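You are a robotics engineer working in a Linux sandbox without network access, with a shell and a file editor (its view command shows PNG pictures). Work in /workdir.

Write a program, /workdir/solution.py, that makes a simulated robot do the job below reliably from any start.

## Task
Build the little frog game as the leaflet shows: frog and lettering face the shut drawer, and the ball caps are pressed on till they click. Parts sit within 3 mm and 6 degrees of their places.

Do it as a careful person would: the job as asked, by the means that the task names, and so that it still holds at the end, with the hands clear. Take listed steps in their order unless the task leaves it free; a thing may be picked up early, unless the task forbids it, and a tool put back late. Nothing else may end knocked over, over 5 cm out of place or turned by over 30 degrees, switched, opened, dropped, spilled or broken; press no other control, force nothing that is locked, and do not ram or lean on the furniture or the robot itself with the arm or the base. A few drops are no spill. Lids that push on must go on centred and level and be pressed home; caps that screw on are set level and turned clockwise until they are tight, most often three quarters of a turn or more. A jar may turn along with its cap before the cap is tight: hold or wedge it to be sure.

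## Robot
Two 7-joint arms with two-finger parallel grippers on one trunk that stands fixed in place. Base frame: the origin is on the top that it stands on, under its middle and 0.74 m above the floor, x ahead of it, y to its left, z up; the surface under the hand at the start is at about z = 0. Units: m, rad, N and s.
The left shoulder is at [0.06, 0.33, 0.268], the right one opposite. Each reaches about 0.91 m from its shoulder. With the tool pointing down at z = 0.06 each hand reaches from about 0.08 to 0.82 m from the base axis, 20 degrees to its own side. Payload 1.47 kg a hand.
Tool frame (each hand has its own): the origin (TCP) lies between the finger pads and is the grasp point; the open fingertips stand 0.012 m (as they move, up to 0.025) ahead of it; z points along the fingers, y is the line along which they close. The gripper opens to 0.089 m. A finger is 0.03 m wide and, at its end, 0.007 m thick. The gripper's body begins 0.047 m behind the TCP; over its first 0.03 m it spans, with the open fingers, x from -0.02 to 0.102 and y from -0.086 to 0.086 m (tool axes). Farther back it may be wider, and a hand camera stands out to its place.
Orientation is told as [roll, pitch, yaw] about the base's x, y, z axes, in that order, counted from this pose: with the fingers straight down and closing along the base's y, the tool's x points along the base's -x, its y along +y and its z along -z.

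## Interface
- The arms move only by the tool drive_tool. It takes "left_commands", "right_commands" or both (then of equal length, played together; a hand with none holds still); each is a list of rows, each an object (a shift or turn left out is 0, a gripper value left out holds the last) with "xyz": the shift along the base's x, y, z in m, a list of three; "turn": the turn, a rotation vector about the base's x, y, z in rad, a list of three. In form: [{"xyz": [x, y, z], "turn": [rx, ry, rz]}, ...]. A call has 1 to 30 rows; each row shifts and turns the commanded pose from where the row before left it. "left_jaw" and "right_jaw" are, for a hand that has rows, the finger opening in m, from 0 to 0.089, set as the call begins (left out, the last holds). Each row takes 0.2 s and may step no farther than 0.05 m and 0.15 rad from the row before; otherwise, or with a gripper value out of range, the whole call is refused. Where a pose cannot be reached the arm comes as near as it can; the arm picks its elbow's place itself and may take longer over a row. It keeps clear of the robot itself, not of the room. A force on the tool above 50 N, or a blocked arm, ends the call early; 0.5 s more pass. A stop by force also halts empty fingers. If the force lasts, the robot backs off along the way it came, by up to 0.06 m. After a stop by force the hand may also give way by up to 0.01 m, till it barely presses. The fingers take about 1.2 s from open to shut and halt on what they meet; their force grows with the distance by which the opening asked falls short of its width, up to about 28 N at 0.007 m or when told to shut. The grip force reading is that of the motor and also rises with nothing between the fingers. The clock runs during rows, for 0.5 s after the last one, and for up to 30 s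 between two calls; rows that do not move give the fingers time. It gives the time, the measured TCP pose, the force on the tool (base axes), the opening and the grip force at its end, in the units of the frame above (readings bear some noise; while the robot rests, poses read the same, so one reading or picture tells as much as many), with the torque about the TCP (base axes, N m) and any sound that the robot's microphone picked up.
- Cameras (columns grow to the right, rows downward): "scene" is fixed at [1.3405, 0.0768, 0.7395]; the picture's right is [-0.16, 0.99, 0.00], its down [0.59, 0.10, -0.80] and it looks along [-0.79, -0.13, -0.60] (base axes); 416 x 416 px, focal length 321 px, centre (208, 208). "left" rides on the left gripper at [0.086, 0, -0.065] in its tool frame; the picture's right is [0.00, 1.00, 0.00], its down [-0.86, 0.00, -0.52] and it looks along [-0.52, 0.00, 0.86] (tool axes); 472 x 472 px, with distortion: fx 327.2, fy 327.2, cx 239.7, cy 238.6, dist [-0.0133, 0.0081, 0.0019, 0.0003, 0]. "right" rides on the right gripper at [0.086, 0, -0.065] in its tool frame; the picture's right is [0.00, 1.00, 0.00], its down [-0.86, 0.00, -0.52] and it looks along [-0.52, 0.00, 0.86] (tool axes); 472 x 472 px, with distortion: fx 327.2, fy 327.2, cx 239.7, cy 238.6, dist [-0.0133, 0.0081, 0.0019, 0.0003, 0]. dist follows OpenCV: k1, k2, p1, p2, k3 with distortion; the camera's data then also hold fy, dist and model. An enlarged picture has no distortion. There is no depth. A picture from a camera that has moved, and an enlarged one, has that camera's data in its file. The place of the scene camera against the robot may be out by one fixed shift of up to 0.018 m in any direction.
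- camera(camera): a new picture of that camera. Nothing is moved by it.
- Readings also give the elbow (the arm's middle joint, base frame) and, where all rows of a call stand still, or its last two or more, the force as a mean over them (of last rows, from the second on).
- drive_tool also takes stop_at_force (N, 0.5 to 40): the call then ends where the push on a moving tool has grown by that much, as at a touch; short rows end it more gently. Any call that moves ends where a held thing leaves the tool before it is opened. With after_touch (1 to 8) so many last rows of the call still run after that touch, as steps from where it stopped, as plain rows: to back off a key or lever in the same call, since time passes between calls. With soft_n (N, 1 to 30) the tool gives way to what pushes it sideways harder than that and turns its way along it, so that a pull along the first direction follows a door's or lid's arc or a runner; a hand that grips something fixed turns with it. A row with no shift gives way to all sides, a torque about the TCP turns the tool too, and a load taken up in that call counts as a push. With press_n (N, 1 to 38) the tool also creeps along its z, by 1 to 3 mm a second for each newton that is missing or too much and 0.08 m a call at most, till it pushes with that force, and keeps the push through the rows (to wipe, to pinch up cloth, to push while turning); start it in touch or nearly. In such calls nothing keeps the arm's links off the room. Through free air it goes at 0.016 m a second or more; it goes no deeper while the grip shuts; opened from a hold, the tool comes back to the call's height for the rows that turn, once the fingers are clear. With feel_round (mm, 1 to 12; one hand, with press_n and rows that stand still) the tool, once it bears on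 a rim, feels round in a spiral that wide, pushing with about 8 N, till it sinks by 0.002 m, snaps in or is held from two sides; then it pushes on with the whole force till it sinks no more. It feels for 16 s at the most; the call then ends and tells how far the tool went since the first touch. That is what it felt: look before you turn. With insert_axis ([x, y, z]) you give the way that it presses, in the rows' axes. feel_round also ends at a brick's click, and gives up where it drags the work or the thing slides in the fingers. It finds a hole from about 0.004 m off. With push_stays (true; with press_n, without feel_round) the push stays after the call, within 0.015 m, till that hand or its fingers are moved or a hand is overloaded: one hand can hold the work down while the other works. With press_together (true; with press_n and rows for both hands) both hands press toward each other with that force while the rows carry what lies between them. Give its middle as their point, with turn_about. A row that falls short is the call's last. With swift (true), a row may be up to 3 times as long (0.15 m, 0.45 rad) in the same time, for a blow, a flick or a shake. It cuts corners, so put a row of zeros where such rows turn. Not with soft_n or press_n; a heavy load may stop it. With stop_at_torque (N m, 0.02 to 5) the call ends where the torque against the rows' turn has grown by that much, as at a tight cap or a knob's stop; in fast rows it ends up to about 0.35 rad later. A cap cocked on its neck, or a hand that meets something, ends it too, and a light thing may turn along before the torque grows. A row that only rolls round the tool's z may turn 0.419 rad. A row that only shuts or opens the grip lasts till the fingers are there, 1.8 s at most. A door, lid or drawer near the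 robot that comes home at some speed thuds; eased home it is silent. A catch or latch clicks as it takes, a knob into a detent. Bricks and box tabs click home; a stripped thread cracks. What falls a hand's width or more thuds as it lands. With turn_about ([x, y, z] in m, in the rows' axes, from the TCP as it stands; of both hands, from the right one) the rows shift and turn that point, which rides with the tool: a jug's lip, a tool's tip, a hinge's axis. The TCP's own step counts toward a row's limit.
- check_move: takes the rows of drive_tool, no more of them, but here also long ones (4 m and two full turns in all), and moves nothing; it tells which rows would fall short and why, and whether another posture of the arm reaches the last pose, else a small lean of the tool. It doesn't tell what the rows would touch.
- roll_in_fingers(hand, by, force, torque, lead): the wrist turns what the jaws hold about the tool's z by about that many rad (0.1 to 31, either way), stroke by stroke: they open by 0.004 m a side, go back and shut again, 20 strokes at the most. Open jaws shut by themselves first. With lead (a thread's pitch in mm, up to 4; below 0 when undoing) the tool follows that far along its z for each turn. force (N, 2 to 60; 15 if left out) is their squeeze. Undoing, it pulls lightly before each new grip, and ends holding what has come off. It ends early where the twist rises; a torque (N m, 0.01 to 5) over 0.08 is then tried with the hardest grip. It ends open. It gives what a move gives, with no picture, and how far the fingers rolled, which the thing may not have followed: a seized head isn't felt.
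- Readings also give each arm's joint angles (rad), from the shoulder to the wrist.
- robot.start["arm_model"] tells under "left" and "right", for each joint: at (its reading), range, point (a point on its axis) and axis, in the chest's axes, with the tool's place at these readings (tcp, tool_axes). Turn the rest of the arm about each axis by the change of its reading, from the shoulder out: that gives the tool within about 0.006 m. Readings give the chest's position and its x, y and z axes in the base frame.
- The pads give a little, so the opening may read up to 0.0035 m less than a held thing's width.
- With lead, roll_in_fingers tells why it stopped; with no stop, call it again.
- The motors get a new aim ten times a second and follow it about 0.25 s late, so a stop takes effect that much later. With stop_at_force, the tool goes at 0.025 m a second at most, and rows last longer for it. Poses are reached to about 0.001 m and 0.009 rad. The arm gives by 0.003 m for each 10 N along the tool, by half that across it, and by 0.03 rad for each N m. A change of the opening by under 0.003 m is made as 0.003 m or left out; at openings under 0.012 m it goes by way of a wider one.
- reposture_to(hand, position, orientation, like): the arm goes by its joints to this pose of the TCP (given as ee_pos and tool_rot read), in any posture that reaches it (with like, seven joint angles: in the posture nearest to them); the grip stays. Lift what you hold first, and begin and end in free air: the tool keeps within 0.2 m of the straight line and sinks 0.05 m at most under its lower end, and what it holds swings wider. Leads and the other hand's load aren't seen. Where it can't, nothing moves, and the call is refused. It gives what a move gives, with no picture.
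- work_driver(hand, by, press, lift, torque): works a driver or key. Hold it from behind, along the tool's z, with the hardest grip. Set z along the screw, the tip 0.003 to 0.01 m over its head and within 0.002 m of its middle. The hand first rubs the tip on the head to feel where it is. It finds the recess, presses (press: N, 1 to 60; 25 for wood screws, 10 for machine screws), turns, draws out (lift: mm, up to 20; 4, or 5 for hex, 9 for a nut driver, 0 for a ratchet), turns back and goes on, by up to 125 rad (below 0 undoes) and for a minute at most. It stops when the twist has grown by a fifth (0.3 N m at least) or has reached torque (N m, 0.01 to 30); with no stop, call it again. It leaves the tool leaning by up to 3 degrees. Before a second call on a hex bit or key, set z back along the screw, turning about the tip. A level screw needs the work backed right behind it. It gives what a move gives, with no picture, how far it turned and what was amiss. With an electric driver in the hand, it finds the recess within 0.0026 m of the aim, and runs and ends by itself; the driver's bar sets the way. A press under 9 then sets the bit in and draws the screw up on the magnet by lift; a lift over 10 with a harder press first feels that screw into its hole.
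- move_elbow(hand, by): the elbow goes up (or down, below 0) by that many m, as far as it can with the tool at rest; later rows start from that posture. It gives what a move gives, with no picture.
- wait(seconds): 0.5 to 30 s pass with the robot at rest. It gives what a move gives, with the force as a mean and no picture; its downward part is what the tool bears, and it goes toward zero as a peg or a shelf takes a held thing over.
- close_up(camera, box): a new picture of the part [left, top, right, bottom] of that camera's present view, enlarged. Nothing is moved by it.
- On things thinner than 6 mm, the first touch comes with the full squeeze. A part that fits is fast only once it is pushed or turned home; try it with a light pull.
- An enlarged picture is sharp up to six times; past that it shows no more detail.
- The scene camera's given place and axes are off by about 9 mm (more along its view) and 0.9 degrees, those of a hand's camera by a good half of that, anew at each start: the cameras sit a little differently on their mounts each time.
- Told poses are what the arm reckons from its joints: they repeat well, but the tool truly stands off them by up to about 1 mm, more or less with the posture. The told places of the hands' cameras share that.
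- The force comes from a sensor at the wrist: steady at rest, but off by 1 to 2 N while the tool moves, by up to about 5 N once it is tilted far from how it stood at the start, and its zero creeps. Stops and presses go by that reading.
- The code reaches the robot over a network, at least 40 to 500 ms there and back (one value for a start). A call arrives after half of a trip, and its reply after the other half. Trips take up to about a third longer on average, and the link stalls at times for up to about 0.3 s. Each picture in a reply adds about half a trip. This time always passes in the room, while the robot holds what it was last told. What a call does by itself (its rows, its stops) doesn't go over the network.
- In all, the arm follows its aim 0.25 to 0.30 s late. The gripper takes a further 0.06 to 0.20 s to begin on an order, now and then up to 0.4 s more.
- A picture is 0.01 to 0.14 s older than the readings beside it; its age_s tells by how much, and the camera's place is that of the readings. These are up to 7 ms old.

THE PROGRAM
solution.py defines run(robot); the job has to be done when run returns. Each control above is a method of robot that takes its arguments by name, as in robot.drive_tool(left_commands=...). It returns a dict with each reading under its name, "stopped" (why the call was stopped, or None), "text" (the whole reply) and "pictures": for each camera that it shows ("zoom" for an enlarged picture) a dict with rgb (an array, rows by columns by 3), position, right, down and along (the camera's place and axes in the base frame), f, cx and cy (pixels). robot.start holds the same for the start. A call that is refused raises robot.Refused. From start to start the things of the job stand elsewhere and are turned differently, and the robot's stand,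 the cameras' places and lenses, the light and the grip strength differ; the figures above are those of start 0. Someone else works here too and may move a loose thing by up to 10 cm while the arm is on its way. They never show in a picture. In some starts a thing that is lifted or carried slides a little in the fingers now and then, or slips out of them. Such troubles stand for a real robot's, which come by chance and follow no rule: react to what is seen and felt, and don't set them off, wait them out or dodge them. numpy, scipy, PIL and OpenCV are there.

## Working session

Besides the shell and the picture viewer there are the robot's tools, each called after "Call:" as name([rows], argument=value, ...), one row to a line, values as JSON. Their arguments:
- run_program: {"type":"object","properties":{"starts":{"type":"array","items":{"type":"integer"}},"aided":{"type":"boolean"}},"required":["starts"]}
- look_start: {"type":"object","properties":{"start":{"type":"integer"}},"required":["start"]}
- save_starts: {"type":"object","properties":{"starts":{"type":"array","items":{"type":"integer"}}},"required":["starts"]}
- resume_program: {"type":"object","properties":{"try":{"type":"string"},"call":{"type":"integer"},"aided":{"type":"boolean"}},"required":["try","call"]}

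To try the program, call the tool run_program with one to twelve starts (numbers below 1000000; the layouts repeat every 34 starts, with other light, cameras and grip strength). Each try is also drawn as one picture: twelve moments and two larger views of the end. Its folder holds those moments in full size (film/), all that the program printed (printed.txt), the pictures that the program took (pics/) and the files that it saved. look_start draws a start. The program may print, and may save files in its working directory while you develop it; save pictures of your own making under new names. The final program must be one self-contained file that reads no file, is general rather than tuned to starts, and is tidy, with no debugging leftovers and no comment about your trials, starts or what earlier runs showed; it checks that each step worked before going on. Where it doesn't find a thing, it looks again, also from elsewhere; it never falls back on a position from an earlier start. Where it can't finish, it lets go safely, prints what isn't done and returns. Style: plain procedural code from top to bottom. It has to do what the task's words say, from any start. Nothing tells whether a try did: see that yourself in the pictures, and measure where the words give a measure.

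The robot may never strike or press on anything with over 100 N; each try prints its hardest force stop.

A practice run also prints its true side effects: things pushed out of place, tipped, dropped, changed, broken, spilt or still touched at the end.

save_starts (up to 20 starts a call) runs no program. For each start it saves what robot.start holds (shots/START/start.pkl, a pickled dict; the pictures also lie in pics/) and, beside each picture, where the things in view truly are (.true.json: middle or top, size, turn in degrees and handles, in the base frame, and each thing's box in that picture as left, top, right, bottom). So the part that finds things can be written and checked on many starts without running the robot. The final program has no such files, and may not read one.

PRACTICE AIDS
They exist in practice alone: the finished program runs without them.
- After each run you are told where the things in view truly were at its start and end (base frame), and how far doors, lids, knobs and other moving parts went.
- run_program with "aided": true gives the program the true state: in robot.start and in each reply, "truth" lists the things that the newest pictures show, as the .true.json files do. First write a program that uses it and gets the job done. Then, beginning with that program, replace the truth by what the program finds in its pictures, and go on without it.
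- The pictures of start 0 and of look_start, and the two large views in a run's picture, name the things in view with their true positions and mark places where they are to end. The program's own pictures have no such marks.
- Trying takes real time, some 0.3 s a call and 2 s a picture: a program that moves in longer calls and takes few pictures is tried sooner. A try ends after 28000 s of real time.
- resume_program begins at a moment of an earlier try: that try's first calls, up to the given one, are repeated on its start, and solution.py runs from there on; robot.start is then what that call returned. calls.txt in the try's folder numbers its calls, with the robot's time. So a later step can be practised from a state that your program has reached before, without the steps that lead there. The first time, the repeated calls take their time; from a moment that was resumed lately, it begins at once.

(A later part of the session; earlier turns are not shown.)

```bash
cd /workdir; cat src/50* src/60*
```

```text
# ---------------------------------------------------------------- moving

class Failed(Exception):
    """A step didn't work out."""


ARM = {}  # the robot, its last reading, the tool's pose, and the part in the hand with its pose in the tool's frame
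SKINS = {kind: skin(pieces, np.clip(extent(body_of(kind, np.eye(4)))[1] / 35, 2.5, 8)) for kind, pieces in PIECES.items()}
DOWN = spin(PI * Y_AXIS)
CRUISE = 215.0  # what is carried this high passes over everything but the leaflet


def note(reading):
    axes = Rotation.from_euler('xyz', reading['right_tool_rot']).as_matrix() @ DOWN[:3, :3]
    ARM.update(reading=reading, tool=frame(axes, 1000 * np.array(reading['right_ee_pos'])),
               width=1000 * reading['right_width'], force=np.array(reading['right_force']))
    ARM['heard'] += reading.get('heard') or ''
    return reading['stopped']


def forward(joints, side='right'):
    """Tool poses for rows of joint angles, with the direction of each joint's axis and a point on it."""
    model = ARM['start']['arm_model'][side]
    poses = np.tile(shift(*1000 * np.array(ARM['start']['chest position'])), (len(joints), 1, 1))
    axes, points = [], []
    for axis, point, angles in zip(unit(np.array(model['axis'])), 1000 * np.array(model['point']), (np.array(joints) - model['at']).T):
        axes.append(poses[:, :3, :3] @ axis)
        points.append(poses[:, :3, :3] @ point + poses[:, :3, 3])
        cross = np.cross(np.eye(3), axis)
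        step = np.tile(np.eye(4), (len(joints), 1, 1))
        step[:, :3, :3] += np.multiply.outer(np.sin(angles), cross) + np.multiply.outer(1 - np.cos(angles), cross @ cross)
        step[:, :3, 3] = point - step[:, :3, :3] @ point
        poses = poses @ step
    return poses @ frame(np.transpose(model['tool_axes']), 1000 * np.array(model['tcp'])), np.stack(axes, 1), np.stack(points, 1)


def postures(poses):
    """For each of the tool poses: the joint angles with the elbow up, their room to the limits, and the joints' places."""
    poses = np.array(poses)
    joints = np.tile([0, 0.2, 0, 1.5, 0, 1.3, 0], (len(poses), 1))
    joints[:, 0] = np.arctan2(*(poses[:, :2, 3] - ARM['shoulder'][:2]).T[::-1])
    roll = forward(joints)[0][:, :3, :3].transpose(0, 2, 1) @ poses[:, :3, :3]
    joints[:, 6] = np.arctan2(roll[:, 1, 0] - roll[:, 0, 1], roll[:, 0, 0] + roll[:, 1, 1])
    for _ in range(14):
        now, axes, points = forward(joints)
        turn = now[:, :3, :3].transpose(0, 2, 1), poses[:, :3, :3].transpose(0, 2, 1)
        error = np.c_[(poses - now)[:, :3, 3] / 300, np.cross(*turn).sum(1) / 2]
        slopes = np.concatenate([np.cross(axes, now[:, None, :3, 3] - points) / 300, axes], 2)
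        slopes[:, 2] = 0
        step = (slopes @ np.linalg.solve(slopes.transpose(0, 2, 1) @ slopes + 1e-4 * np.eye(6), error[..., None]))[..., 0]
        joints += step / np.maximum(1, 2 * abs(step).max(1, keepdims=True))
    joints[:, 6] = (joints[:, 6] + PI) % (2 * PI) - PI
    low, high = np.array(ARM['start']['arm_model']['right']['range']).T
    low = np.maximum(low + 0.08, [-9, -9, -9, 0.68, -2.2, 0.2, -9])
    high = np.minimum(high - 0.08, [9, 9, 9, 9, 2.2, 2.4, 9])
    room = np.minimum(joints - low, high - joints).min(1)
    return joints, np.where(norm(error, axis=1) < 0.002, room, -1), points


def obstacles(*left_out):
    """Points on all things, the highest first."""
    points = np.vstack([carry(body['pose'], SKINS[body['kind']]) for name, body in WORLD.items()
                        if name not in left_out and name != ARM['held']])
    return points[np.argsort(-points[:, 2])]


def above(points, height):
    return points[:bisect.bisect(points, -height, key=lambda point: -point[2])]


def box_gap(points, pose, low, high, limit):
    """The least distance from the points to any of the boxes, counted up to the limit."""
    local = (points - pose[:3, 3]) @ pose[:3, :3]
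    for axis in (1, 0, 2):
        local = local[(local[:, axis] > low[:, axis].min() - limit) & (local[:, axis] < high[:, axis].max() + limit)]
    local = local[:, None]
    return np.sqrt((np.maximum(np.maximum(low - local, local - high), 0) ** 2).sum(2).min(initial=limit ** 2))


def arm_gap(points, chain):
    """The least distance from the arm's links to the points."""
    chain = np.vstack([(chain[0] + chain[3]) / 2, chain[[3, 4, 6]]])
    points = above(points, chain[:, 2].min() - 80)[::3]
    points = points[norm(points[:, :2] - ARM['shoulder'][:2], axis=1) > 70]
    gaps = [norm(points - a - np.outer(np.clip((points - a) @ (b - a) / norm(b - a) ** 2, 0, 1), b - a), axis=1).min(initial=999)
            for a, b in zip(chain, chain[1:])]
    return min(gaps) - 58


def gap_at(points, pose, chain, boxes, limit):
    """The gap that the boxes at this pose and the arm keep from the points, counted up to the limit."""
    return min(box_gap(above(points, lowest(pose, *boxes) - limit), pose, *boxes, limit), arm_gap(points, chain))


def moving_boxes():
    """The boxes of the hand, and one round what it holds."""
    low, high = hand_boxes(ARM['width'])
    if ARM['held']:
        corners = corners_of(dict(WORLD[ARM['held']], pose=ARM['hold']))
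        low, high = np.vstack([low, corners.min(0)]), np.vstack([high, corners.max(0)])
    return low, high


def lowest(poses, low, high):
    """The height of the lowest corner of the boxes, at each of the poses."""
    ups = np.array(poses)[..., 2, None, :3]
    return np.minimum(ups * low, ups * high).sum(-1).min(-1) + np.array(poses)[..., 2, 3]


def drive(poses, pace=45.0, **options):
    """Takes the tool through the poses, by at most pace mm a row. Gives the reason if it was stopped."""
    rows, last = [], ARM['tool']
    for pose in poses:
        move, turn = pose[:3, 3] - last[:3, 3], turn_between(last, pose)
        count = int(max(norm(move), norm(turn) * 320) / pace) + 1
        rows += [dict(xyz=(move / count / 1000).tolist(), turn=(turn / count).tolist())] * count
        last = pose
    for first in range(0, len(rows), 30):
        if note(ARM['robot'].drive_tool(right_commands=rows[first:first + 30], **options)):
            break
    return ARM['reading']['stopped']


def stay(rows=2, **options):
    return note(ARM['robot'].drive_tool(right_commands=[{}] * rows, **options))


def set_jaw(width):
    stay(2, right_jaw=float(np.clip(width, 0, 89)) / 1000)
    for _ in range(4):
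        before = ARM['width']
        stay(1)
        if abs(ARM['width'] - before) < 0.3:
            break


def raised(pose, height):
    """The pose lifted till all of the hand is at that height, and drawn in as far as the arm's reach asks."""
    pose = shift(z=max(0, height - lowest(pose, *moving_boxes()))) @ pose
    inward = unit((ARM['shoulder'] - pose[:3, 3]) * [1, 1, 0])
    options = [shift(*inward * step) @ pose for step in (0, 15, 30, 50, 75, 100, 140, 180, -30, -60, -100)]
    return options[np.argmax(postures(options)[1] > -0.06)]


def route(stations):
    """For each leg between the stations, the poses along which the joints turn evenly, and the joints' places."""
    joints = postures(stations)[0]
    roll = ARM['reading']['right_joint angles'][6]
    for k in (0, 1):
        joints[k, 6] += 2 * PI * np.round((roll - joints[k, 6]) / (2 * PI))
    joints[-2, 6] += 2 * PI * np.round((joints[-1, 6] - joints[-2, 6]) / (2 * PI))
    legs = []
    for start, goal, first, last in zip(stations, stations[1:], joints, joints[1:]):
        count = int(max(abs(last - first).max() / 0.06, norm(goal[:3, 3] - start[:3, 3]) / 20)) + 1
        poses, _, chains = forward(np.linspace(first, last, count + 1)[1:])
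        line = np.linspace(start[:3, 3], goal[:3, 3], count + 1)[1:]
        straight = slice(0 if norm(goal[:2, 3] - start[:2, 3]) < 190 else 2, 3)
        poses[:, straight, 3] = line[:, straight]
        poses[-1] = goal
        legs.append((list(poses), list(chains)))
    return legs


def thinned(poses):
    """As few of the poses as rows of full length need."""
    kept = [ARM['tool']]
    for pose, following in zip(poses, poses[1:]):
        if norm(following[:3, 3] - kept[-1][:3, 3]) > 44 or norm(turn_between(kept[-1], following)) > 0.137:
            kept.append(pose)
    return kept[1:] + poses[-1:]


def travel(goal, jaw=None):
    """Takes the tool through free air to the goal: up, over, and gently down."""
    points, boxes, start = obstacles(), moving_boxes(), ARM['tool']
    options = {} if jaw is None else dict(right_jaw=jaw / 1000)
    near = norm(goal[:2, 3] - start[:2, 3]) < 30 and norm(turn_between(start, goal)) < 0.35
    best = -np.inf, None
    for height in [0] * int(near) + [CRUISE, CRUISE + 50, CRUISE + 100]:
        legs = route([start, raised(start, height), raised(goal, height), goal])
        poses, chains = (sum((leg[k] for leg in legs), []) for k in (0, 1))
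        gaps = np.array([gap_at(points, pose, chain, boxes, 20) for pose, chain in zip(poses, chains)])
        ends = np.minimum(*(norm(np.array(poses)[:, :3, 3] - end[:3, 3], axis=1) for end in (start, goal)))
        spare = (gaps - np.clip(ends / 12 - 1, 0.5, 18)).min()
        if spare > best[0]:
            best = spare, legs
        if spare >= 0:
            break
    if best[0] < -15:
        raise Failed('there is no free way for the hand')
    (up, _), (over, _), (down, _) = best[1]
    stopped = None if at(over[-1]) and len(over) == 1 else drive(thinned(up + over), **options)
    for _ in range(2):
        if not stopped and not at(goal):
            stopped = drive(thinned(down), stop_at_force=10, **options)
            down = [goal]
    if stopped or not at(goal):
        raise Failed(f'the hand did not arrive ({stopped or "out of reach"})')


def at(pose):
    return norm(pose[:3, 3] - ARM['tool'][:3, 3]) < 3 and norm(turn_between(pose, ARM['tool'])) < 0.03


def park_left_arm():
    for swing in (-0.9, -1.6, -2.3):
        joints = [swing, 0.35, 0, 0.9, 0, 1.5, -1]
        pose = forward([joints], 'left')[0][0]
        angles = Rotation.from_matrix((pose @ DOWN)[:3, :3]).as_euler('xyz')
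        note(ARM['robot'].reposture_to(hand='left', position=(pose[:3, 3] / 1000).tolist(), orientation=angles.tolist(), like=joints))


def held_body():
    return body_of(WORLD[ARM['held']]['kind'], ARM['tool'] @ ARM['hold'])


def look(camera='right', middle=None, radius=None):
    """A new view, enlarged round a ball if one is given."""
    lens = ARM['start']['pictures'][camera]
    size = len(lens['rgb'])
    centre, half = np.full(2, size / 2), size / 2
    if middle is not None:
        eye = ARM['tool'] @ ARM['lens'] if camera == 'right' else told_eye(lens)
        spot = carry(inv(eye @ MOUNT[camera]), middle)
        depth = max(spot[2], 1)
        half = np.clip(lens['f'] * radius * norm(spot) / depth ** 2, size / 12, size / 2)
        centre = np.clip([lens['cx'], lens['cy']] + lens['f'] * spot[:2] / depth, half, size - half)
    left, top, side = int(centre[0] - half), int(centre[1] - half), int(2 * half)
    picture = ARM['robot'].close_up(camera=camera, box=[left, top, left + side, top + side])['pictures']['zoom']
    if camera == 'right':
        ARM['tool'] = told_eye(picture) @ inv(ARM['lens'])
    screens = [hand_body(ARM['tool'], ARM['width'])]
    if camera == 'scene':
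        screens.append(arm_body(forward([ARM['reading']['right_joint angles']])[2][0], ARM['tool']))
    return view_of(picture, camera, screens + ([held_body()] if ARM['held'] else []))


def begin(robot):
    ARM.update(robot=robot, start=robot.start, held=None, hold=None, heard='')
    note(robot.start)
    poses, _, points = forward([robot.start['arm_model']['right']['at']])
    ARM.update(shoulder=points[0, 0], lens=inv(poses[0]) @ told_eye(robot.start['pictures']['right']))
    WORLD.clear()
    WORLD['robot'] = body_of('robot', np.eye(4))
    for camera in MOUNT:
        MOUNT[camera] = np.eye(4)
        GREY[camera] = table_grey(robot.start['pictures'][camera])


# ---------------------------------------------------------------- surveying the table

FREE = (8, 8, 8, 0.02, 0.02, 0.05)
REACHES = {'case': 130, 'drawer': 80, 'board rack': 90, 'peg rack': 110, 'back': 60, 'side': 60}  # from a spot of colour to the middle
# Where the hand looks over the table from: bearing and distance from the shoulder, and which way it faces from that bearing.
SWEEP = [(-5, 520, -115), (15, 400, -140), (15, 540, -30), (50, 480, 100),
         (75, 430, 40), (35, 560, -60), (30, 330, 170), (-20, 400, 60), (0, 600, 30), (40, 400, -100)]


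def others_than(*names):
    return [body for name, body in WORLD.items() if name not in names and name != ARM['held']]


def upright(x, y, z, heading):
    """The tool pointing down, with its camera looking along the heading."""
    return flat(x, y, heading, z) @ DOWN


def azimuth(place):
    return np.arctan2(*(place[:2] - ARM['shoulder'][:2])[::-1])


def lookout(place, turn):
    """A pose high up from which the hand's camera sees a place, facing that many degrees from the arm's own way."""
    heading = azimuth(place) + turn * DEG
    return raised(upright(*carry(flat(*place[:2], heading), (-90, 0, 310)), heading), CRUISE)


def sweep_poses():
    return [upright(*carry(flat(*ARM['shoulder'][:2], bearing * DEG), (radius, 0, 400)), (bearing + turn) * DEG)
            for bearing, radius, turn in SWEEP]


def calibrate(camera, fits, pose, leeway):
    """Finds how the camera truly sits from fits of the case in single views; gives the case's pose and the worst misfit."""
    matches = [body['matches'][0] for body in fits]
    mount = MOUNT[camera]
    priors = np.r_[[12 if camera == 'scene' else 5] * 3, [0.012] * 3, leeway, ([0.3] * 3 + [0.001] * 3) * len(fits)]

    def errors(values):
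        sixes = (values * priors).reshape(-1, 6)
        eyes = [match['view']['told'] @ twist(slop) @ mount @ twist(sixes[0]) for match, slop in zip(matches, sixes[2:])]
        pixels = [misses(match, pose @ twist(sixes[1]), eye) / match['grain'] for match, eye in zip(matches, eyes)]
        return np.concatenate([np.arcsinh(np.concatenate(pixels)), values])

    values = optimize.least_squares(errors, np.zeros(len(priors)), max_nfev=40).x
    sixes = (values * priors).reshape(-1, 6)
    MOUNT[camera] = mount @ twist(sixes[0])
    return pose @ twist(sixes[1]), abs(values[12:]).max()


def best_spot(kind, views, others):
    found = [locate(kind, views, others, spot, REACHES.get(kind, 30)) for spot in spots(kind, views, others, 3)]
    return max(found, key=lambda body: body['merit'], default=dict(merit=0))


def calibrate_hand(case):
    """Looks at the case from all round. Gives the views, or None if they don't agree on its place."""
    views, fits = [], []
    for turn, aside in ((60, 0), (180, 80), (180, -80), (300, 0)):
        heading = azimuth(case['pose'][:3, 3]) + turn * DEG
        travel(upright(*carry(flat(*case['pose'][:2, 3], heading), (-70, aside, 280)), heading), jaw=89)
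        views.append(look())
        if not fits:
            case = locate('case', views, [], case['pose'][:3, 3], 160)
        fits.append(fit(case, views[-1:], [], 20, FREE))
        if fits[-1]['score'] < 0.7:
            return None
    pose, misfit = calibrate('right', fits, case['pose'], (10, 10, 0.15, 0.0005, 0.0005, 0.05))
    if misfit > 5:
        MOUNT['right'] = np.eye(4)
        return None
    WORLD['case'] = body_of('case', flat(*pose[:2, 3], yaw_of(pose)))
    return views


def calibrate_scene():
    case = WORLD['case']
    for zoom in (1.8, 1.05):
        middle, radius = extent(case)
        view = look('scene', middle, zoom * radius)
        seen = case
        if zoom > 1.5:
            seen = locate('case', [view], [], middle, 80)
            seen['pose'] = flat(*seen['pose'][:2, 3], yaw_of(case['pose']))
        seen = fit(seen, [view], others_than('case'), 10, (20, 20, 20, 0.02, 0.02, 0.03))
        if seen['score'] > 0.5:
            calibrate('scene', [seen], case['pose'], [0.01] * 3 + [1e-4] * 3)


def stereo_points(views):
    """Places of the features that pairs of views share."""
    finder = cv2.SIFT_create(contrastThreshold=0.02)
    features = [finder.detectAndCompute(view['rgb'].mean(2).astype(np.uint8), None) for view in views]
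    points = [np.zeros((0, 3))]
    for i, j in itertools.combinations(range(len(views)), 2):
        if min(len(features[i][0]), len(features[j][0])) < 2:
            continue
        pairs = [a for a, b in cv2.BFMatcher().knnMatch(features[i][1], features[j][1], k=2) if a.distance < 0.8 * b.distance]
        first, one = rays(views[i], np.array([features[i][0][a.queryIdx].pt for a in pairs]).reshape(-1, 2))
        second, two = rays(views[j], np.array([features[j][0][a.trainIdx].pt for a in pairs]).reshape(-1, 2))
        across = np.cross(one, two)
        depth = (np.cross(second - first, two) * across).sum(1) / ((across ** 2).sum(1) + 1e-9)
        good = (abs(unit(across) @ (second - first)) < 2.5) & (norm(across, axis=1) > 0.12) & (depth > 100) & (depth < 900)
        points.append((first + one * depth[:, None])[good])
    return np.vstack(points)


def find_leaflet(views):
    """The leaflet is the leaning plane that holds the most features."""
    points = stereo_points(views)
    points = points[(points[:, 2] > 20) & (points[:, 2] < 270)]
    best = np.zeros(0, bool), None
    for yaw in np.arange(360) * DEG if len(points) else []:
        backs = points @ [-np.sin(yaw), np.cos(yaw), -LEAN]
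        near = abs(backs - backs[:, None]) < 4
        if near.sum(1).max() > best[0].sum():
            best = near[near.sum(1).argmax()], yaw
    if best[0].sum() > 50 and np.ptp(points[best[0], 2]) > 100:
        along, back, up = carry(flat(0, 0, -best[1]), points[best[0]]).T
        slope, foot = np.polyfit(along, back - LEAN * up, 1)
        middle = np.quantile(along, [0.01, 0.99]).mean()
        WORLD['leaflet'] = body_of('leaflet', flat(0, 0, best[1]) @ flat(middle, foot + slope * middle, slope))


def find_things(views):
    """Adds what is still unknown and is seen in the views to the world."""
    if 'leaflet' not in WORLD:
        find_leaflet(views)
    for kind in ('drawer', 'board rack', 'peg rack', 'frog'):
        body = best_spot(kind, views, others_than()) if kind not in WORLD else dict(merit=0)
        if body['merit'] > 0.5:
            WORLD[kind] = body_of(kind, body['pose'])
            for part, slot in SLOTS.get(kind, []):
                WORLD[new_name(part)] = dict(body_of(part, body['pose'] @ slot), base=kind, seat=slot)
    reds = [max((locate(kind, views, others_than(), spot, 20) for kind in ('cap', 'wheel')), key=lambda body: body['merit'])
            for spot in spots('cap', views, others_than(), 6)]
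    for body in sorted(reds, key=lambda body: -body['merit']):
        if body['merit'] > 0.5 and new_name(body['kind']) and all(norm(extent(body)[0] - extent(other)[0]) > 22 for other in others_than()):
            WORLD[new_name(body['kind'])] = body_of(body['kind'], body['pose'])


def new_name(kind):
    return next((name for name in PARTS if name.split()[0] == kind and name not in WORLD), None)


def find_case():
    """Finds the case and, by it, how the cameras sit. Gives the hand's views of it."""
    for pose in sweep_poses()[:5]:
        case = best_spot('case', [look('scene'), look()], others_than())
        views = calibrate_hand(case) if case['merit'] > 0.4 else None
        if views:
            calibrate_scene()
            return views
        travel(pose)
    raise Failed('the case was not found')


def survey():
    park_left_arm()
    views = find_case()
    for count, pose in enumerate(sweep_poses(), 1):
        travel(pose)
        views.append(look())
        if count >= 4 and count % 2 == 0:
            find_things(views)
            if all(name in WORLD for name in PARTS + ['leaflet']):
                return
    missing = [name for name in PARTS if name not in WORLD]
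    if missing:
        raise Failed('not found: ' + ', '.join(missing))


def find_again(name):
    """Looks for a thing that isn't where it was: round its last place first, then all over the table."""
    kind, near = WORLD[name]['kind'], extent(WORLD[name])[0]
    others, views = others_than(name, *contents(name)), []
    for pose in [lookout(near, turn) for turn in (120, 240, 40)] + sweep_poses()[:DEV.get('sweeps', 99)]:
        travel(raised(pose, CRUISE), None if ARM['held'] else 89)
        views += [look()] + ([look('scene', near, 330)] if len(views) < 3 else [])
        body = best_spot(kind, views, others)
        if body['merit'] > 0.62:
            WORLD[name].pop('base', None)
            move_base(name, body['pose'])
            return
    raise Failed(f'the {name} was not found again')
```

```bash
cd /workdir; cat src/70* src/75*
```

```text
# ---------------------------------------------------------------- choosing grasps

# Where the fingers may pinch: the point, the closing axis, the width there, how far the tips go past the point, and a cost.
PINCHES = {
    'case': [((s * 109, 99, 148), axis, 22, (14,), 0) for s in SIDES for axis in (X_AXIS, Y_AXIS)],
    'drawer': ([((s * 34, y, 22), X_AXIS, 5, (11,), abs(y - 60) / 300) for s in SIDES for y in (30, 55, 85, 115, 145)]
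               + [((s * 95.5, 80, 22), X_AXIS, 5, (14,), 1.5) for s in SIDES] + [((0, 192.5, 22), Y_AXIS, 5, (14,), 2)]),
    'knob': [((0, -27, 19), X_AXIS, 22, (8,), 0)],
    'frog': [((0, 0, 6), X_AXIS, 46, (4, 2), 0), ((0, 4, 21), X_AXIS, 45, (8,), 0.8), ((0, -3, 22), Y_AXIS, 63, (12,), 1.5)],
    'bridge': [((0, 0, 41), Y_AXIS, 12, (10, 6), 0)],
    'post': [((0, 0, 28), X_AXIS, 12, (8, 4), 0), ((0, 0, 28), Y_AXIS, 18, (8, 4), 0.2)],
    'wheel': [((0, 0, 0), Y_AXIS, 28.7, (13, 9, 5, 0), 0), ((0, 0, 0), X_AXIS, 62, (8, 5), 0.5)],
    'back': [((0, 0, 112), Y_AXIS, 6, (10,), 0)],
    'side': [((25, 0, 62), Y_AXIS, 6, (12,), 0)],
    'cap': [((0, 0, 18), Y_AXIS, 25, (11, 8, 5), 0), ((0, 0, 17.5), Z_AXIS, 35, (10, 7), 0.5)]}
STAND_OFF = 70.0  # how far from a part the hand stops for its last look


def grasps(kind, pose):
    """All the ways to hold a part that lies so: (cost, the tool's pose in the part's frame, width)."""
    found = []
    for point, axis, width, bites, cost in PINCHES[kind]:
        start = frame(np.c_[np.roll(axis, -1), axis, np.roll(axis, 1)], point)
        for flip, pitch in itertools.product((0, PI), np.arange(0, 360, 15) * DEG):
            aim = start @ spin(pitch * Y_AXIS) @ spin(flip * Z_AXIS)
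            tilt = np.arccos(np.clip(-(pose @ aim)[2, 2], -1, 1))
            for (rank, bite), aside in itertools.product(enumerate(bites), (0, -7, 7) if tilt > 0.2 else (0,)):
                if tilt < 62 * DEG:
                    found.append((cost + tilt ** 2 + 0.15 * rank + abs(aside) / 70, aim @ shift(aside, 0, bite - finger_tip(width)), width))
    return found


def arm_paths(paths):
    """For each list of tool poses: the poses, the joints' places, and the least room to the arm's limits."""
    paths = np.array(paths)
    joints, room, chains = (each.reshape(*paths.shape[:2], *each.shape[1:]) for each in postures(paths.reshape(-1, 4, 4)))
    return zip(paths, chains, np.where(np.ptp(joints[..., 6], axis=1) < 1.5, room.min(1), -1))


def free_room(points, path, chains, width, least, enough):
    """The gap that hand and arm keep from the points along a path, counted up to what is enough."""
    gap = enough
    for pose, chain in zip(path, chains):
        if gap > least:
            gap = gap_at(points, pose, chain, hand_boxes(width), gap + 1e-3)
    return gap


def around(points, pose):
    """The points that a hand at this pose, or the arm, could come near."""
    return points[(norm(points[:, :2] - pose[:2, 3], axis=1) < 300) | (points[:, 2] > 100)]


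def pickable(name, pose, points, handle=None):
    """The grasps with which the hand can come to a part that lies so and lift it, the cheapest first."""
    kind, points = WORLD[name]['kind'], around(points, pose)
    options = [each for each in grasps(handle or kind, pose) if lowest(pose @ each[1], *hand_boxes(each[2])) > 1.2
               and box_gap(SKINS[kind], each[1], *(side[2:] for side in hand_boxes(each[2] + 4)), 3) > 1.5]
    paths = [[pose @ tool @ shift(z=-back) for back in (0, STAND_OFF / 2, STAND_OFF)] + [shift(z=25) @ pose @ tool] for _, tool, _ in options]
    found = []
    for (cost, tool, width), (path, chains, room) in zip(options, arm_paths(paths) if paths else []):
        for play in (14, 8) if room > 0 else ():
            gap = free_room(points, path, chains, width + play, 2, 10)
            if gap > 2:
                cost += (10 - gap) / 16 + (14 - play) / 20 + max(0, 0.2 - room) * 2
                found.append(dict(cost=cost, hold=inv(tool), width=width, jaw=width + play))
                break
    return sorted(found, key=lambda grasp: grasp['cost'])


def best_pair(choices, ways, points):
    """The cheapest grasp and way down for which hand and arm have room. A way is (cost, the part's poses in turn)."""
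    ups = [[(poses[-1][2, :3] @ grasp['hold'][2, :3]) for _, poses in ways] for grasp in choices]
    pairs = [(grasp['cost'] + cost + np.arccos(min(1, -up)) ** 2, grasp, poses)
             for grasp, row in zip(choices, ups) for (cost, poses), up in zip(ways, row) if up < 0.05]
    pairs.sort(key=lambda pair: pair[0])
    best = None
    for first in range(0, min(len(pairs), 1200), 60):
        batch = pairs[first:first + 60]
        paths = [[pose @ inv(grasp['hold']) for pose in poses[::-1]] for _, grasp, poses in batch]
        paths = [path + [path[0] @ shift(z=-25), path[0] @ shift(z=-55)] for path in paths]
        for (cost, grasp, poses), (path, chains, room) in zip(batch, arm_paths(paths)):
            if best and cost > best['cost'] - 0.1:
                return best
            if room > 0 and lowest(path[0], *hand_boxes(grasp['width'])) > 1.2:
                gap = free_room(points, path, chains, grasp['width'] + 6, 1.3, 8)
                cost += (8 - gap) / 10 + max(0, 0.2 - room) * 2
                if gap > 1.3 and (not best or cost < best['cost']):
                    best = dict(grasp, cost=cost, way=poses)
    return best


def seats(name):
    """The poses, in the case's frame, in which a part counts as put in."""
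    kind, side = WORLD[name]['kind'], 1 if name.endswith('2') else -1
    return {'drawer': [shift(0, -110, FLOOR)],
            'frog': [shift(0, 2, DECK)],
            'bridge': [flat(side * 68, 2, yaw, DECK) for yaw in (0, PI)],
            'post': [flat(side * 26, -64, yaw, DECK) for yaw in (0, PI)],
            'wheel': [flat(0, -64, yaw, DECK + 29.4) @ spin(roll * DEG * X_AXIS) for yaw in (0, PI) for roll in range(0, 360, 10)],
            'back': [shift(0, 99, DECK)],
            'side': [flat(side * 109, 0, PI / 2, DECK)],
            'cap': [flat(side * 110, 100, yaw * DEG, TALL_TOP) for yaw in range(0, 360, 15)]}[kind]


# How far over its seat a part first meets the case, and how far over it the hand lets go.
ENTRY = {'frog': 9, 'bridge': 10, 'post': 10, 'wheel': 13, 'back': TALL_TOP - DECK, 'side': TALL_TOP - DECK, 'cap': 9}
LET_GO = {'cap': 2, 'drawer': 2.5}
HOVER = 12.0


def ways_in(name):
    """The ways of a part into the case. The drawer is carried in part of its length, with room above and below it."""
    kind, case = WORLD[name]['kind'], WORLD['case']['pose']
    if kind == 'drawer':
        return [((out / 110) ** 3, [case @ seats(name)[0] @ shift(0, -y, LET_GO[kind]) for y in np.linspace(195 + HOVER, out, 4)])
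                for out in range(55, 140, 15)]
    heights = np.linspace(ENTRY[kind] + HOVER, LET_GO.get(kind, 0), 3)
    facing_out = [(1 - seat[:2, 0] @ unit(seat[:2, 3])) / 4 if kind == 'cap' else 0 for seat in seats(name)]
    return [(cost, [case @ shift(z=height) @ seat for height in heights]) for cost, seat in zip(facing_out, seats(name))]


def way_down(pose):
    return [(0, [shift(z=height) @ pose for height in (28, 14, 0)])]


def grasp_for(name, ways, pose=None, handle=None):
    """The best grasp of a part, where it lies or at the given pose, for one of the ways."""
    points = obstacles(name)
    return best_pair(pickable(name, WORLD[name]['pose'] if pose is None else pose, points, handle), ways, points)


def free_spots(name, kept_free):
    """Places between the known things, and so on the table, where a part has room; the handiest first."""
    points = obstacles(name)
    grid = level_grid((*WORKPLACE, 0), 520, 20).reshape(-1, 3)[:, :2]
    grid = grid[(spatial.Delaunay(points[points[:, 2] < 10][::5, :2]).find_simplex(grid) >= 0) & (grid[:, 0] > 170)]
    gaps = spatial.cKDTree(points[:, :2]).query(grid)[0] - extent(WORLD[name])[1]
    spare = spatial.cKDTree(kept_free[:, :2]).query(grid)[0] - extent(WORLD[name])[1]
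    costs = ((norm(grid - ARM['shoulder'][:2], axis=1) - 470) / 200) ** 2 + np.maximum(0, 1 - gaps / 90) * 2
    chosen = []
    for k in np.argsort(costs):
        if min(gaps[k], spare[k]) > 20 and len(chosen) < 8 and all(norm(grid[k] - spot) > 50 for spot in chosen):
            chosen.append(grid[k])
    return chosen


def place_aside(name, choices, kept_free):
    """A pose on the table to which one of the grasps takes a part, and from which it can then go in if there is such a one."""
    body, points, fallback = WORLD[name], obstacles(name), None
    ups = [body['pose'][2, :3]] if body['kind'] == 'wheel' else UPS.get(body['kind'], [Z_AXIS])[:1]
    for spot, up, yaw in itertools.product(free_spots(name, kept_free), ups, np.arange(0, 360, 45) * DEG):
        pose = flat(*spot, yaw) @ resting(body['kind'], up)
        if best_pair(choices, way_down(pose), points):
            if grasp_for(name, ways_in(name), pose):
                return pose
            fallback = pose if fallback is None else fallback
    return fallback


# ---------------------------------------------------------------- making room for the drawer

def patch(xs, ys):
    """Points all over a level rectangle."""
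    spans = [np.linspace(*ends, int(np.ptp(ends) / 22) + 2) for ends in (xs, ys)]
    return np.array(list(itertools.product(*spans, [0])))


FOOTPRINT = patch((-120, 120), (-110, 110))
LANE = np.vstack([patch((-108, 108), (-326, -110)), patch((-11, 11), (-350, -326))])  # what the drawer sweeps on its way in


def gaps_to(names, area, offsets, yaws):
    """The gap between the named things and an area of the case, for each turn and each shift of the case."""
    cell, middle = 4.0, WORLD['case']['pose'][:2, 3]
    free = np.ones((320, 320), bool)
    for name in names:
        for piece in WORLD[name]['pieces']:
            ring = cv2.convexHull(np.round((carry(WORLD[name]['pose'], piece['corners'])[:, :2] - middle) / cell + 160).astype(np.int32))
            cv2.fillConvexPoly(free.view(np.uint8), ring, 0)
    distance = ndimage.distance_transform_edt(free).T * cell if not free.all() else np.full(free.shape, 999.0)
    cells = [np.round((offsets[..., None, :] + carry(flat(0, 0, yaw), area)[:, :2]) / cell + 160).astype(int) for yaw in yaws]
    return np.array([distance[each[..., 0], each[..., 1]].min(-1) for each in cells])


def cheapest_walks(weights):
    """Walks over a grid of turns and shifts from its middle: the cost of each cell, and the cell before it."""
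    numbers = np.arange(weights.size).reshape(weights.shape)
    starts, ends, costs = [], [], []
    for step in set(itertools.product((-1, 0, 1), repeat=3)) - {(0, 0, 0)}:
        here, there = (tuple(slice(max(0, -s * k), size - max(0, s * k)) for k, size in zip(step, weights.shape)) for s in (1, -1))
        starts.append(numbers[here].ravel())
        ends.append(numbers[there].ravel())
        costs.append(weights[there].ravel() * norm(np.multiply(step, (1.3, 1, 1))))
    graph = sparse.csr_matrix((np.concatenate(costs), (np.concatenate(starts), np.concatenate(ends))))
    return sparse.csgraph.dijkstra(graph, indices=weights.size // 2, return_predecessors=True)


def plan_lane():
    """Finds a pose of the case, its present one if that will do, at which the drawer can go in.

    Gives the case's poses on the way there, and the small parts that have to make room.
    """
    case = WORLD['case']['pose']
    small = [name for name in PARTS[1:] if 'base' not in WORLD[name]]
    fixed = [name for name in WORLD if name not in PARTS + ['case']]
    offsets, yaws = level_grid((0, 0, 0), 180, 10)[..., :2], yaw_of(case) + np.arange(-36, 37) * 5 * DEG
    poses = lambda numbers: [flat(*case[:2, 3] + offsets[i, j], yaws[k]) for k, i, j in zip(*np.unravel_index(numbers, swept.shape))]
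    swept, lane = gaps_to(fixed + ['drawer'], FOOTPRINT, offsets, yaws), gaps_to(fixed, LANE, offsets, yaws)
    start = swept.size // 2
    weights = 1 + 3 * np.maximum(0, 3 - swept / 10) ** 2 + 1000 * (swept < min(16, swept.flat[start]))
    weights += 3 * (gaps_to(small, FOOTPRINT, offsets, yaws) < 20)
    costs, before = cheapest_walks(weights)
    costs = costs.reshape(swept.shape) + sum(15 * (gaps_to([name], LANE, offsets, yaws) < 12) for name in small)
    costs += np.maximum(0, 35 - lane) + np.maximum(0, 40 - swept) / 2
    for point, least, most in (((0, -240, 0), 280, 680), ((-110, 100, 0), 240, 690), ((110, 100, 0), 240, 690)):
        places = case[:2, 3] + offsets + np.array([carry(flat(0, 0, yaw), point)[:2] for yaw in yaws])[:, None, None]
        radius = norm(places - ARM['shoulder'][:2], axis=-1)
        costs += np.maximum(0, np.maximum(least + 30 - radius, radius - most + 30)) ** 2 / 40
    staying = costs.flat[start] - 60 if lane.flat[start] >= 8 else np.inf
    costs[lane < 20] = np.inf
    costs.flat[start] = staying
    choices, refused = pickable('drawer', WORLD['drawer']['pose'], obstacles('drawer')), []
    for goal in np.argsort(costs, axis=None)[:20000]:
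        cell = np.array(np.unravel_index(goal, costs.shape))
        if costs.flat[goal] > 1000 or len(refused) > 40:
            break
        if any(abs(cell - other).max() < 3 for other in refused):
            continue
        numbers = [goal]
        while numbers[0] != start:
            numbers.insert(0, before[numbers[0]])
        path = poses(numbers)
        area = spatial.cKDTree(swept_area(path)[:, :2])
        in_way = [name for name in small if area.query(corners_of(WORLD[name])[:, :2])[0].min() < (16 if goal == start else 26)]
        move_base('case', path[-1])
        grasp = best_pair(choices, ways_in('drawer'), obstacles('drawer', *in_way))
        move_base('case', case)
        if grasp and (goal == start or grasp['cost'] < 4):
            return path, in_way
        refused.append(cell)
    raise Failed('there is no room to slide the drawer in')


def swept_area(path):
    """Points all over where the case goes on its path, and the drawer after it."""
    return np.vstack([carry(pose, FOOTPRINT) for pose in path[1:]] + [carry(path[-1], LANE)])


def strokes_along(path, post):
    """Poses of the case along a path, shuffled to and fro in line with the post by which it is held.

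    A grip on a post can't twist the heavy case while it stands, but it can while it slides.
    """
    opposite, along, poses = -post * [1, 1, 0], unit(post * [1, 1, 0]), []
    for first, second in zip(path, path[1:]):
        turn = turn_between(first, second)[2]
        count = int(max(abs(turn) / (1.25 * DEG), norm(np.cross(carry(inv(first) @ second, opposite) - opposite, along)) / 2.5) + 0.99)
        for share in np.linspace(0, 1, max(count, 1) + 1)[1:]:
            pose = flat(*first[:2, 3] + share * (second - first)[:2, 3], yaw_of(first) + share * turn)
            poses.append(pose @ shift(*along * (6 if len(poses) % 2 else -6)))
    return poses + [path[-1]]


def walking_grasp(path):
    """The grasp on a tall post that follows the most of the path, with that part of the path."""
    points, best = obstacles('case'), None
    for grasp in pickable('case', WORLD['case']['pose'], points):
        if grasp['hold'][2, 2] < -0.99:
            tools = [pose @ inv(grasp['hold']) for pose in path]
            joints, room, chains = postures(tools)
            good = (room > 0.08) & (abs(np.diff(joints[:, 6], prepend=joints[0, 6])) < 1)
            good &= [gap_at(points, tool, chain, hand_boxes(grasp['jaw']), 20) > 15 for tool, chain in zip(tools, chains)]
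            count = np.argmin(np.r_[good, False])
            if count > 1 and (not best or (count, room[:count].min()) > best['worth']):
                best = dict(grasp, worth=(count, room[:count].min()), path=path[:count])
    return best
```

```bash
cd /workdir; cat src/80* src/90*
```

```text
# ---------------------------------------------------------------- picking up and putting down

def refit(name, view, leeway=(4, 4, 0.5, 0.002, 0.002, 0.02)):
    """Corrects the pose of the case or a rack, and so of all that is in it; tells whether it is seen there."""
    pose = flat(*WORLD[name]['pose'][:2, 3], yaw_of(WORLD[name]['pose']))
    if name == 'case':
        body = fit(body_of(name, pose), [view], others_than(name), 6, leeway)
    else:
        body = fit(filled(name, pose), [view], others_than(name, *contents(name)), 6, leeway)
    trace('refit', name, view['camera'], body['score'], sum(m['total'] for m in body['matches']), six(inv(pose) @ body['pose']))
    seen = body['score'] > 0.5 and len(body['matches'][0]['points']) > 40
    if seen:
        move_base(name, body['pose'])
    return seen


def confirm(name):
    """Looks at a thing from where the hand is and corrects its pose. Gives the name of what isn't seen there, if any."""
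    body = WORLD[name]
    if name == 'case':
        return None if refit(name, look()) else name
    if 'base' in body:
        view = look()
        base_seen = refit(body['base'], view)
        found = fit(body, [view], others_than(name), 4, (1, 1, 0.2, 0.004, 0.004, 0.015))
        trace('confirm', name, found['score'], six(inv(body['pose']) @ found['pose']))
        if found['score'] < (0.4 if base_seen else 0.65):
            return name if base_seen else body['base']
        body.update(pose=found['pose'], seat=inv(WORLD[body['base']]['pose']) @ found['pose'])
        return None
    middle, radius = extent(body)
    found = locate(body['kind'], [look('right', middle, radius + 25)], others_than(name), middle, 20)
    trace('confirm', name, found['merit'], found['score'], six(inv(body['pose']) @ found['pose']))
    if found['merit'] < 0.6:
        return name
    flipped = body['kind'] == 'wheel' and norm(turn_between(body['pose'], found['pose'])) > PI / 2
    body['pose'] = found['pose'] @ spin(flipped * PI * Z_AXIS)
    return None


def apart(first, second):
    """How far the same thing at two poses lies from itself, at the most."""
    return norm(corners_of(first) - corners_of(second), axis=1).max()


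def approach(name, choose):
    """Brings the open hand round a thing, with the grasp that choose gives for where it lies."""
    for _ in range(6):
        grasp = choose()
        if not grasp:
            return None
        trace('grasp', name, grasp['cost'], six(inv(grasp['hold'])), grasp['jaw'])
        planned = dict(WORLD[name])
        travel(planned['pose'] @ inv(grasp['hold']) @ shift(z=-STAND_OFF), grasp['jaw'])
        lost = confirm(name)
        if lost:
            find_again(lost)
        elif apart(planned, WORLD[name]) < 8:
            goal = WORLD[name]['pose'] @ inv(grasp['hold'])
            if not drive([goal @ shift(z=15 - STAND_OFF), goal], stop_at_force=5) and at(goal):
                return grasp
            drive([goal @ shift(z=-STAND_OFF)])
    raise Failed(f'the hand could not get at the {name}')


def take(name, choose):
    """Grips a thing; gives the grasp, or None if there is none."""
    for _ in range(4):
        grasp = approach(name, choose)
        if not grasp:
            return None
        set_jaw(0)
        if abs(ARM['width'] - grasp['width']) < 3.5:
            error = inv(ARM['tool']) @ WORLD[name]['pose'] @ inv(grasp['hold'])
            ARM.update(held=name, hold=shift(error[0, 3], 0, error[2, 3]) @ grasp['hold'], grasp=grasp, origin=dict(WORLD[name]))
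            WORLD[name].pop('base', None)
            return grasp
        let_go(grasp['jaw'], STAND_OFF)
    raise Failed(f'the {name} could not be gripped')


def let_go(width, back=55):
    if ARM['held']:
        move_base(ARM['held'], held_body()['pose'])
        ARM['held'] = None
    set_jaw(width)
    drive([ARM['tool'] @ shift(z=-back)], pace=15, stop_at_force=15)


def holding():
    return ARM['held'] and abs(ARM['width'] - ARM['grasp']['width']) < 5


def scene_view(middle, radius):
    """A view of the scene camera, slid so that the case lies right in it; none if the case isn't seen."""
    view = look('scene', middle, radius)
    case = fit(WORLD['case'], [view], others_than('case'), 4, (3, 3, 0.01, 1e-4, 1e-4, 1e-4))
    trace('scene view', case['score'], six(inv(WORLD['case']['pose']) @ case['pose']))
    if case['score'] < 0.5:
        return []
    view['centre'] = view['centre'] + project(view, carry(case['pose'] @ inv(WORLD['case']['pose']), middle)) - project(view, middle)
    return [view]


def measure_hold(views):
    """Finds the held part, which may have slid in the fingers, in the views."""
    part, others = held_body(), others_than()
    views = [dict(view, screens=view['screens'][:-1]) for view in views]
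    best = None
    for reach, leeway, bar in ((3, (0.5, 0.3, 0.4, 0.004, 0.01, 0.004), 0), (8, (4, 0.5, 4, 0.01, 0.15, 0.01), 0.08),
                               (20, (10, 0.5, 10, 0.02, 0.4, 0.02), 0.15)):
        found = fit(part, views, others, reach, leeway, ARM['tool'], 0.15)
        trace('hold', reach, len(views), found['score'], six(inv(ARM['tool']) @ found['pose'] @ inv(part['pose']) @ ARM['tool']))
        best = found if not best or found['score'] > best['score'] + bar else best
    if best['score'] < 0.35:
        raise Failed(f"the {ARM['held']} isn't seen in the hand")
    ARM['hold'] = inv(ARM['tool']) @ best['pose']


def measure_at_case():
    """Finds the case and the held part in the same pictures; tells whether the case is still there."""
    own = look()
    middle, radius = extent(held_body())
    if ARM['held'] == 'drawer' or not refit('case', own):
        middle, radius = extent(WORLD['case'])
        views = scene_view(middle, 1.7 * radius)
        if not views:
            return False
    else:
        views = scene_view(middle - [0, 0, 25], radius + 60)
    measure_hold([own] + views)
    return True


def follow(way, beyond, force):
    """Moves the held part along a straight way and a little beyond, till it meets something. Gives how far it fell short."""
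    ahead = unit(way[-1][:3, 3] - way[0][:3, 3])
    drive([pose @ inv(ARM['hold']) for pose in (shift(*ahead * 5) @ way[0], shift(*ahead * beyond) @ way[-1])], stop_at_force=force)
    if not holding():
        raise Failed(f"the {ARM['held']} slipped from the fingers")
    trace('follow', six(inv(way[-1]) @ held_body()['pose']))
    return (way[-1] - held_body()['pose'])[:3, 3] @ ahead


def lift():
    drive([shift(z=25) @ ARM['tool']], stop_at_force=15)
    if not holding():
        raise Failed(f"the {ARM['held']} slipped from the fingers")


def way_for(ways):
    """The best of the ways for what the hand holds, as it holds it now."""
    pair = best_pair([dict(ARM['grasp'], hold=ARM['hold'])], ways, obstacles())
    return pair and pair['way']


def set_down(pose):
    """Lays the held part on the table."""
    way = way_down(pose)[0][1]
    travel(way[0] @ inv(ARM['hold']))
    measure_hold([look()])
    follow(way, 2, 3)
    let_go(ARM['grasp']['jaw'])


def move_aside(name, kept_free):
    """Lays a part down at a handy place."""
    def choose():
        choices = pickable(name, WORLD[name]['pose'], obstacles(name))
        pose = place_aside(name, choices, kept_free)
        return None if pose is None else best_pair(choices, way_down(pose), obstacles(name))

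    grasp = take(name, choose)
    if not grasp:
        raise Failed(f'there is no way to move the {name}')
    lift()
    set_down(grasp['way'][-1])


# ---------------------------------------------------------------- the steps of the leaflet

NUDGES = [(0, 0), (0, 0), (1.3, 0), (-1.3, 0), (0, 1.3), (0, -1.3), (1.6, 1.6), (-1.6, -1.6), (1.6, -1.6), (-1.6, 1.6)]


def check_case():
    """Measures the case anew from above."""
    for turn in (140, 220):
        travel(lookout(WORLD['case']['pose'][:3, 3], turn), 89)
        pose = fit(WORLD['case'], [look()], others_than('case'), 25, on_table(25))
        if pose['score'] > 0.6:
            move_base('case', pose['pose'])
        if not confirm('case'):
            return calibrate_scene()
        find_again('case')
    raise Failed('the case could not be measured')


def walk_case(path):
    start = path[0]
    grasp = take('case', lambda: walking_grasp(path) if apart(WORLD['case'], body_of('case', start)) < 12 else None)
    if grasp:
        post = inv(grasp['hold'])[:3, 3]
        drive([pose @ inv(ARM['hold']) for pose in strokes_along(grasp['path'], post)], stop_at_force=22)
        let_go(grasp['jaw'])
    check_case()


def clear_lane():
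    """Moves small parts and the case till the drawer has a free way in."""
    for _ in range(10):
        path, in_way = plan_lane()
        trace('lane', len(path), six(inv(path[0]) @ path[-1]), in_way)
        if not in_way and len(path) == 1:
            return
        for name in in_way:
            move_aside(name, swept_area(path))
        if len(path) > 1:
            walk_case(path)
        else:
            check_case()
    raise Failed('the way for the drawer could not be cleared')


def fetch(name):
    """Picks a part up so that it can go in; where no grasp allows that, it is first laid down at a better place."""
    for _ in range(3):
        if name == 'drawer':
            clear_lane()
        if take(name, lambda: grasp_for(name, ways_in(name))):
            return lift()
        move_aside(name, corners_of(WORLD['case']))
    raise Failed(f'no grasp was found for the {name}')


def hover(name):
    """Brings the held part to the start of its way in, as measured there. Gives that way."""
    for _ in range(5):
        way = way_for(ways_in(name))
        if not way:
            raise Failed(f'the {name} has no way in as it is held')
        case = WORLD['case']['pose']
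        travel(way[0] @ inv(ARM['hold']))
        if not measure_at_case():
            find_again('case')
            continue
        way = [WORLD['case']['pose'] @ inv(case) @ pose for pose in way]
        if apart(held_body(), dict(held_body(), pose=way[0])) < 9:
            return way
    raise Failed(f'the {name} could not be lined up')


def put_in(name):
    """Lowers or slides the held part in and lets go; if it catches, it is lined up anew."""
    kind = WORLD[name]['kind']
    for x, y in NUDGES:
        way = hover(name)
        ARM['heard'] = ''
        nudge = shift(*WORLD['case']['pose'][:3, :3] @ (x, y, 0) if kind != 'drawer' else (0, 0, x))
        short = follow([nudge @ pose for pose in way], 0 if kind == 'drawer' else 3, 6)
        if short < 3:
            seat = inv(WORLD['case']['pose']) @ shift(z=-LET_GO.get(kind, 0)) @ way[-1]
            let_go(ARM['grasp']['width'] + 8)
            WORLD[name].update(base='case', seat=seat, pose=WORLD['case']['pose'] @ seat)
            return
        drive([way[0] @ inv(ARM['hold'])], pace=15, stop_at_force=20)
    raise Failed(f'the {name} would not go in')


def shut_drawer():
    """Slides the drawer shut by its knob."""
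    ways = lambda: [(0, [WORLD['drawer']['pose'], WORLD['case']['pose'] @ seats('drawer')[0]])]
    grasp = take('drawer', lambda: grasp_for('drawer', ways(), handle='knob'))
    if not grasp:
        raise Failed("the drawer's knob is out of reach")
    shut = WORLD['case']['pose'] @ seats('drawer')[0]
    follow([held_body()['pose'], shut @ shift(y=-6)], 0, 6)
    drive([shut @ shift(y=3) @ inv(ARM['hold'])], pace=1, stop_at_force=4)
    trace('shut', six(inv(shut) @ held_body()['pose']))
    let_go(grasp['jaw'])
    WORLD['drawer'].update(base='case', seat=seats('drawer')[0], pose=shut)


def press_cap(name):
    """Presses a cap on with the tips of the shut fingers."""
    points = obstacles(name)
    top = carry(WORLD[name]['pose'], (0, 0, 35 + finger_tip(0)))
    tools = [upright(*top, azimuth(top) + turn * DEG) for turn in (180, 135, 225, 90, 270, 45, 315)]
    for tool, (path, chains, room) in zip(tools, arm_paths([[tool, shift(z=STAND_OFF) @ tool] for tool in tools])):
        if room > 0 and free_room(points, path, chains, 0, 10, 12) > 10:
            break
    else:
        raise Failed(f'the {name} is out of reach')
    travel(shift(z=30) @ tool, 0)
    if confirm(name):
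        raise Failed(f"the {name} isn't on its pin")
    top = carry(WORLD[name]['pose'], (0, 0, 35 + finger_tip(0)))
    tool = frame(tool[:3, :3], top)
    drive([shift(z=20) @ tool, shift(z=-3) @ tool], stop_at_force=3)
    trace('touch', ARM['tool'][2, 3] - top[2])
    for force in (9, 16, 23, 30, 38, 38):
        stay(7, press_n=force)
        trace('pressed', force, ARM['tool'][2, 3] - top[2])
        if 'snap' in ARM['heard']:
            break
    drive([shift(z=45) @ ARM['tool']], pace=15)
    if 'snap' not in ARM['heard']:
        raise Failed(f'the {name} did not click')


def recover():
    """After a mishap: frees the hand, and finds what has fallen out of it."""
    name = ARM['held']
    if not name:
        return
    if not holding():
        WORLD[name]['pose'] = held_body()['pose']
        ARM['held'] = None
        find_again(name)
    elif name == 'case' or ARM['origin'].get('base') == 'case':
        let_go(ARM['grasp']['jaw'])
    else:
        set_down(ARM['origin']['pose'])
        WORLD[name] = ARM['origin']


def fit_part(name):
    for _ in range(5):
        try:
            if WORLD[name].get('base') != 'case':
                fetch(name)
                put_in(name)
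            if name == 'drawer':
                shut_drawer()
            if WORLD[name]['kind'] == 'cap':
                press_cap(name)
            lost = confirm(name)
            trace('seated', name, lost)
            return
        except Failed as trouble:
            trace('TROUBLE', trouble)
            recover()
    raise Failed(f'the {name} is not in')


def run(robot):
    begin(robot)
    survey()
    for name in PARTS:
        fit_part(name)
    travel(raised(ARM['tool'], 300))
```

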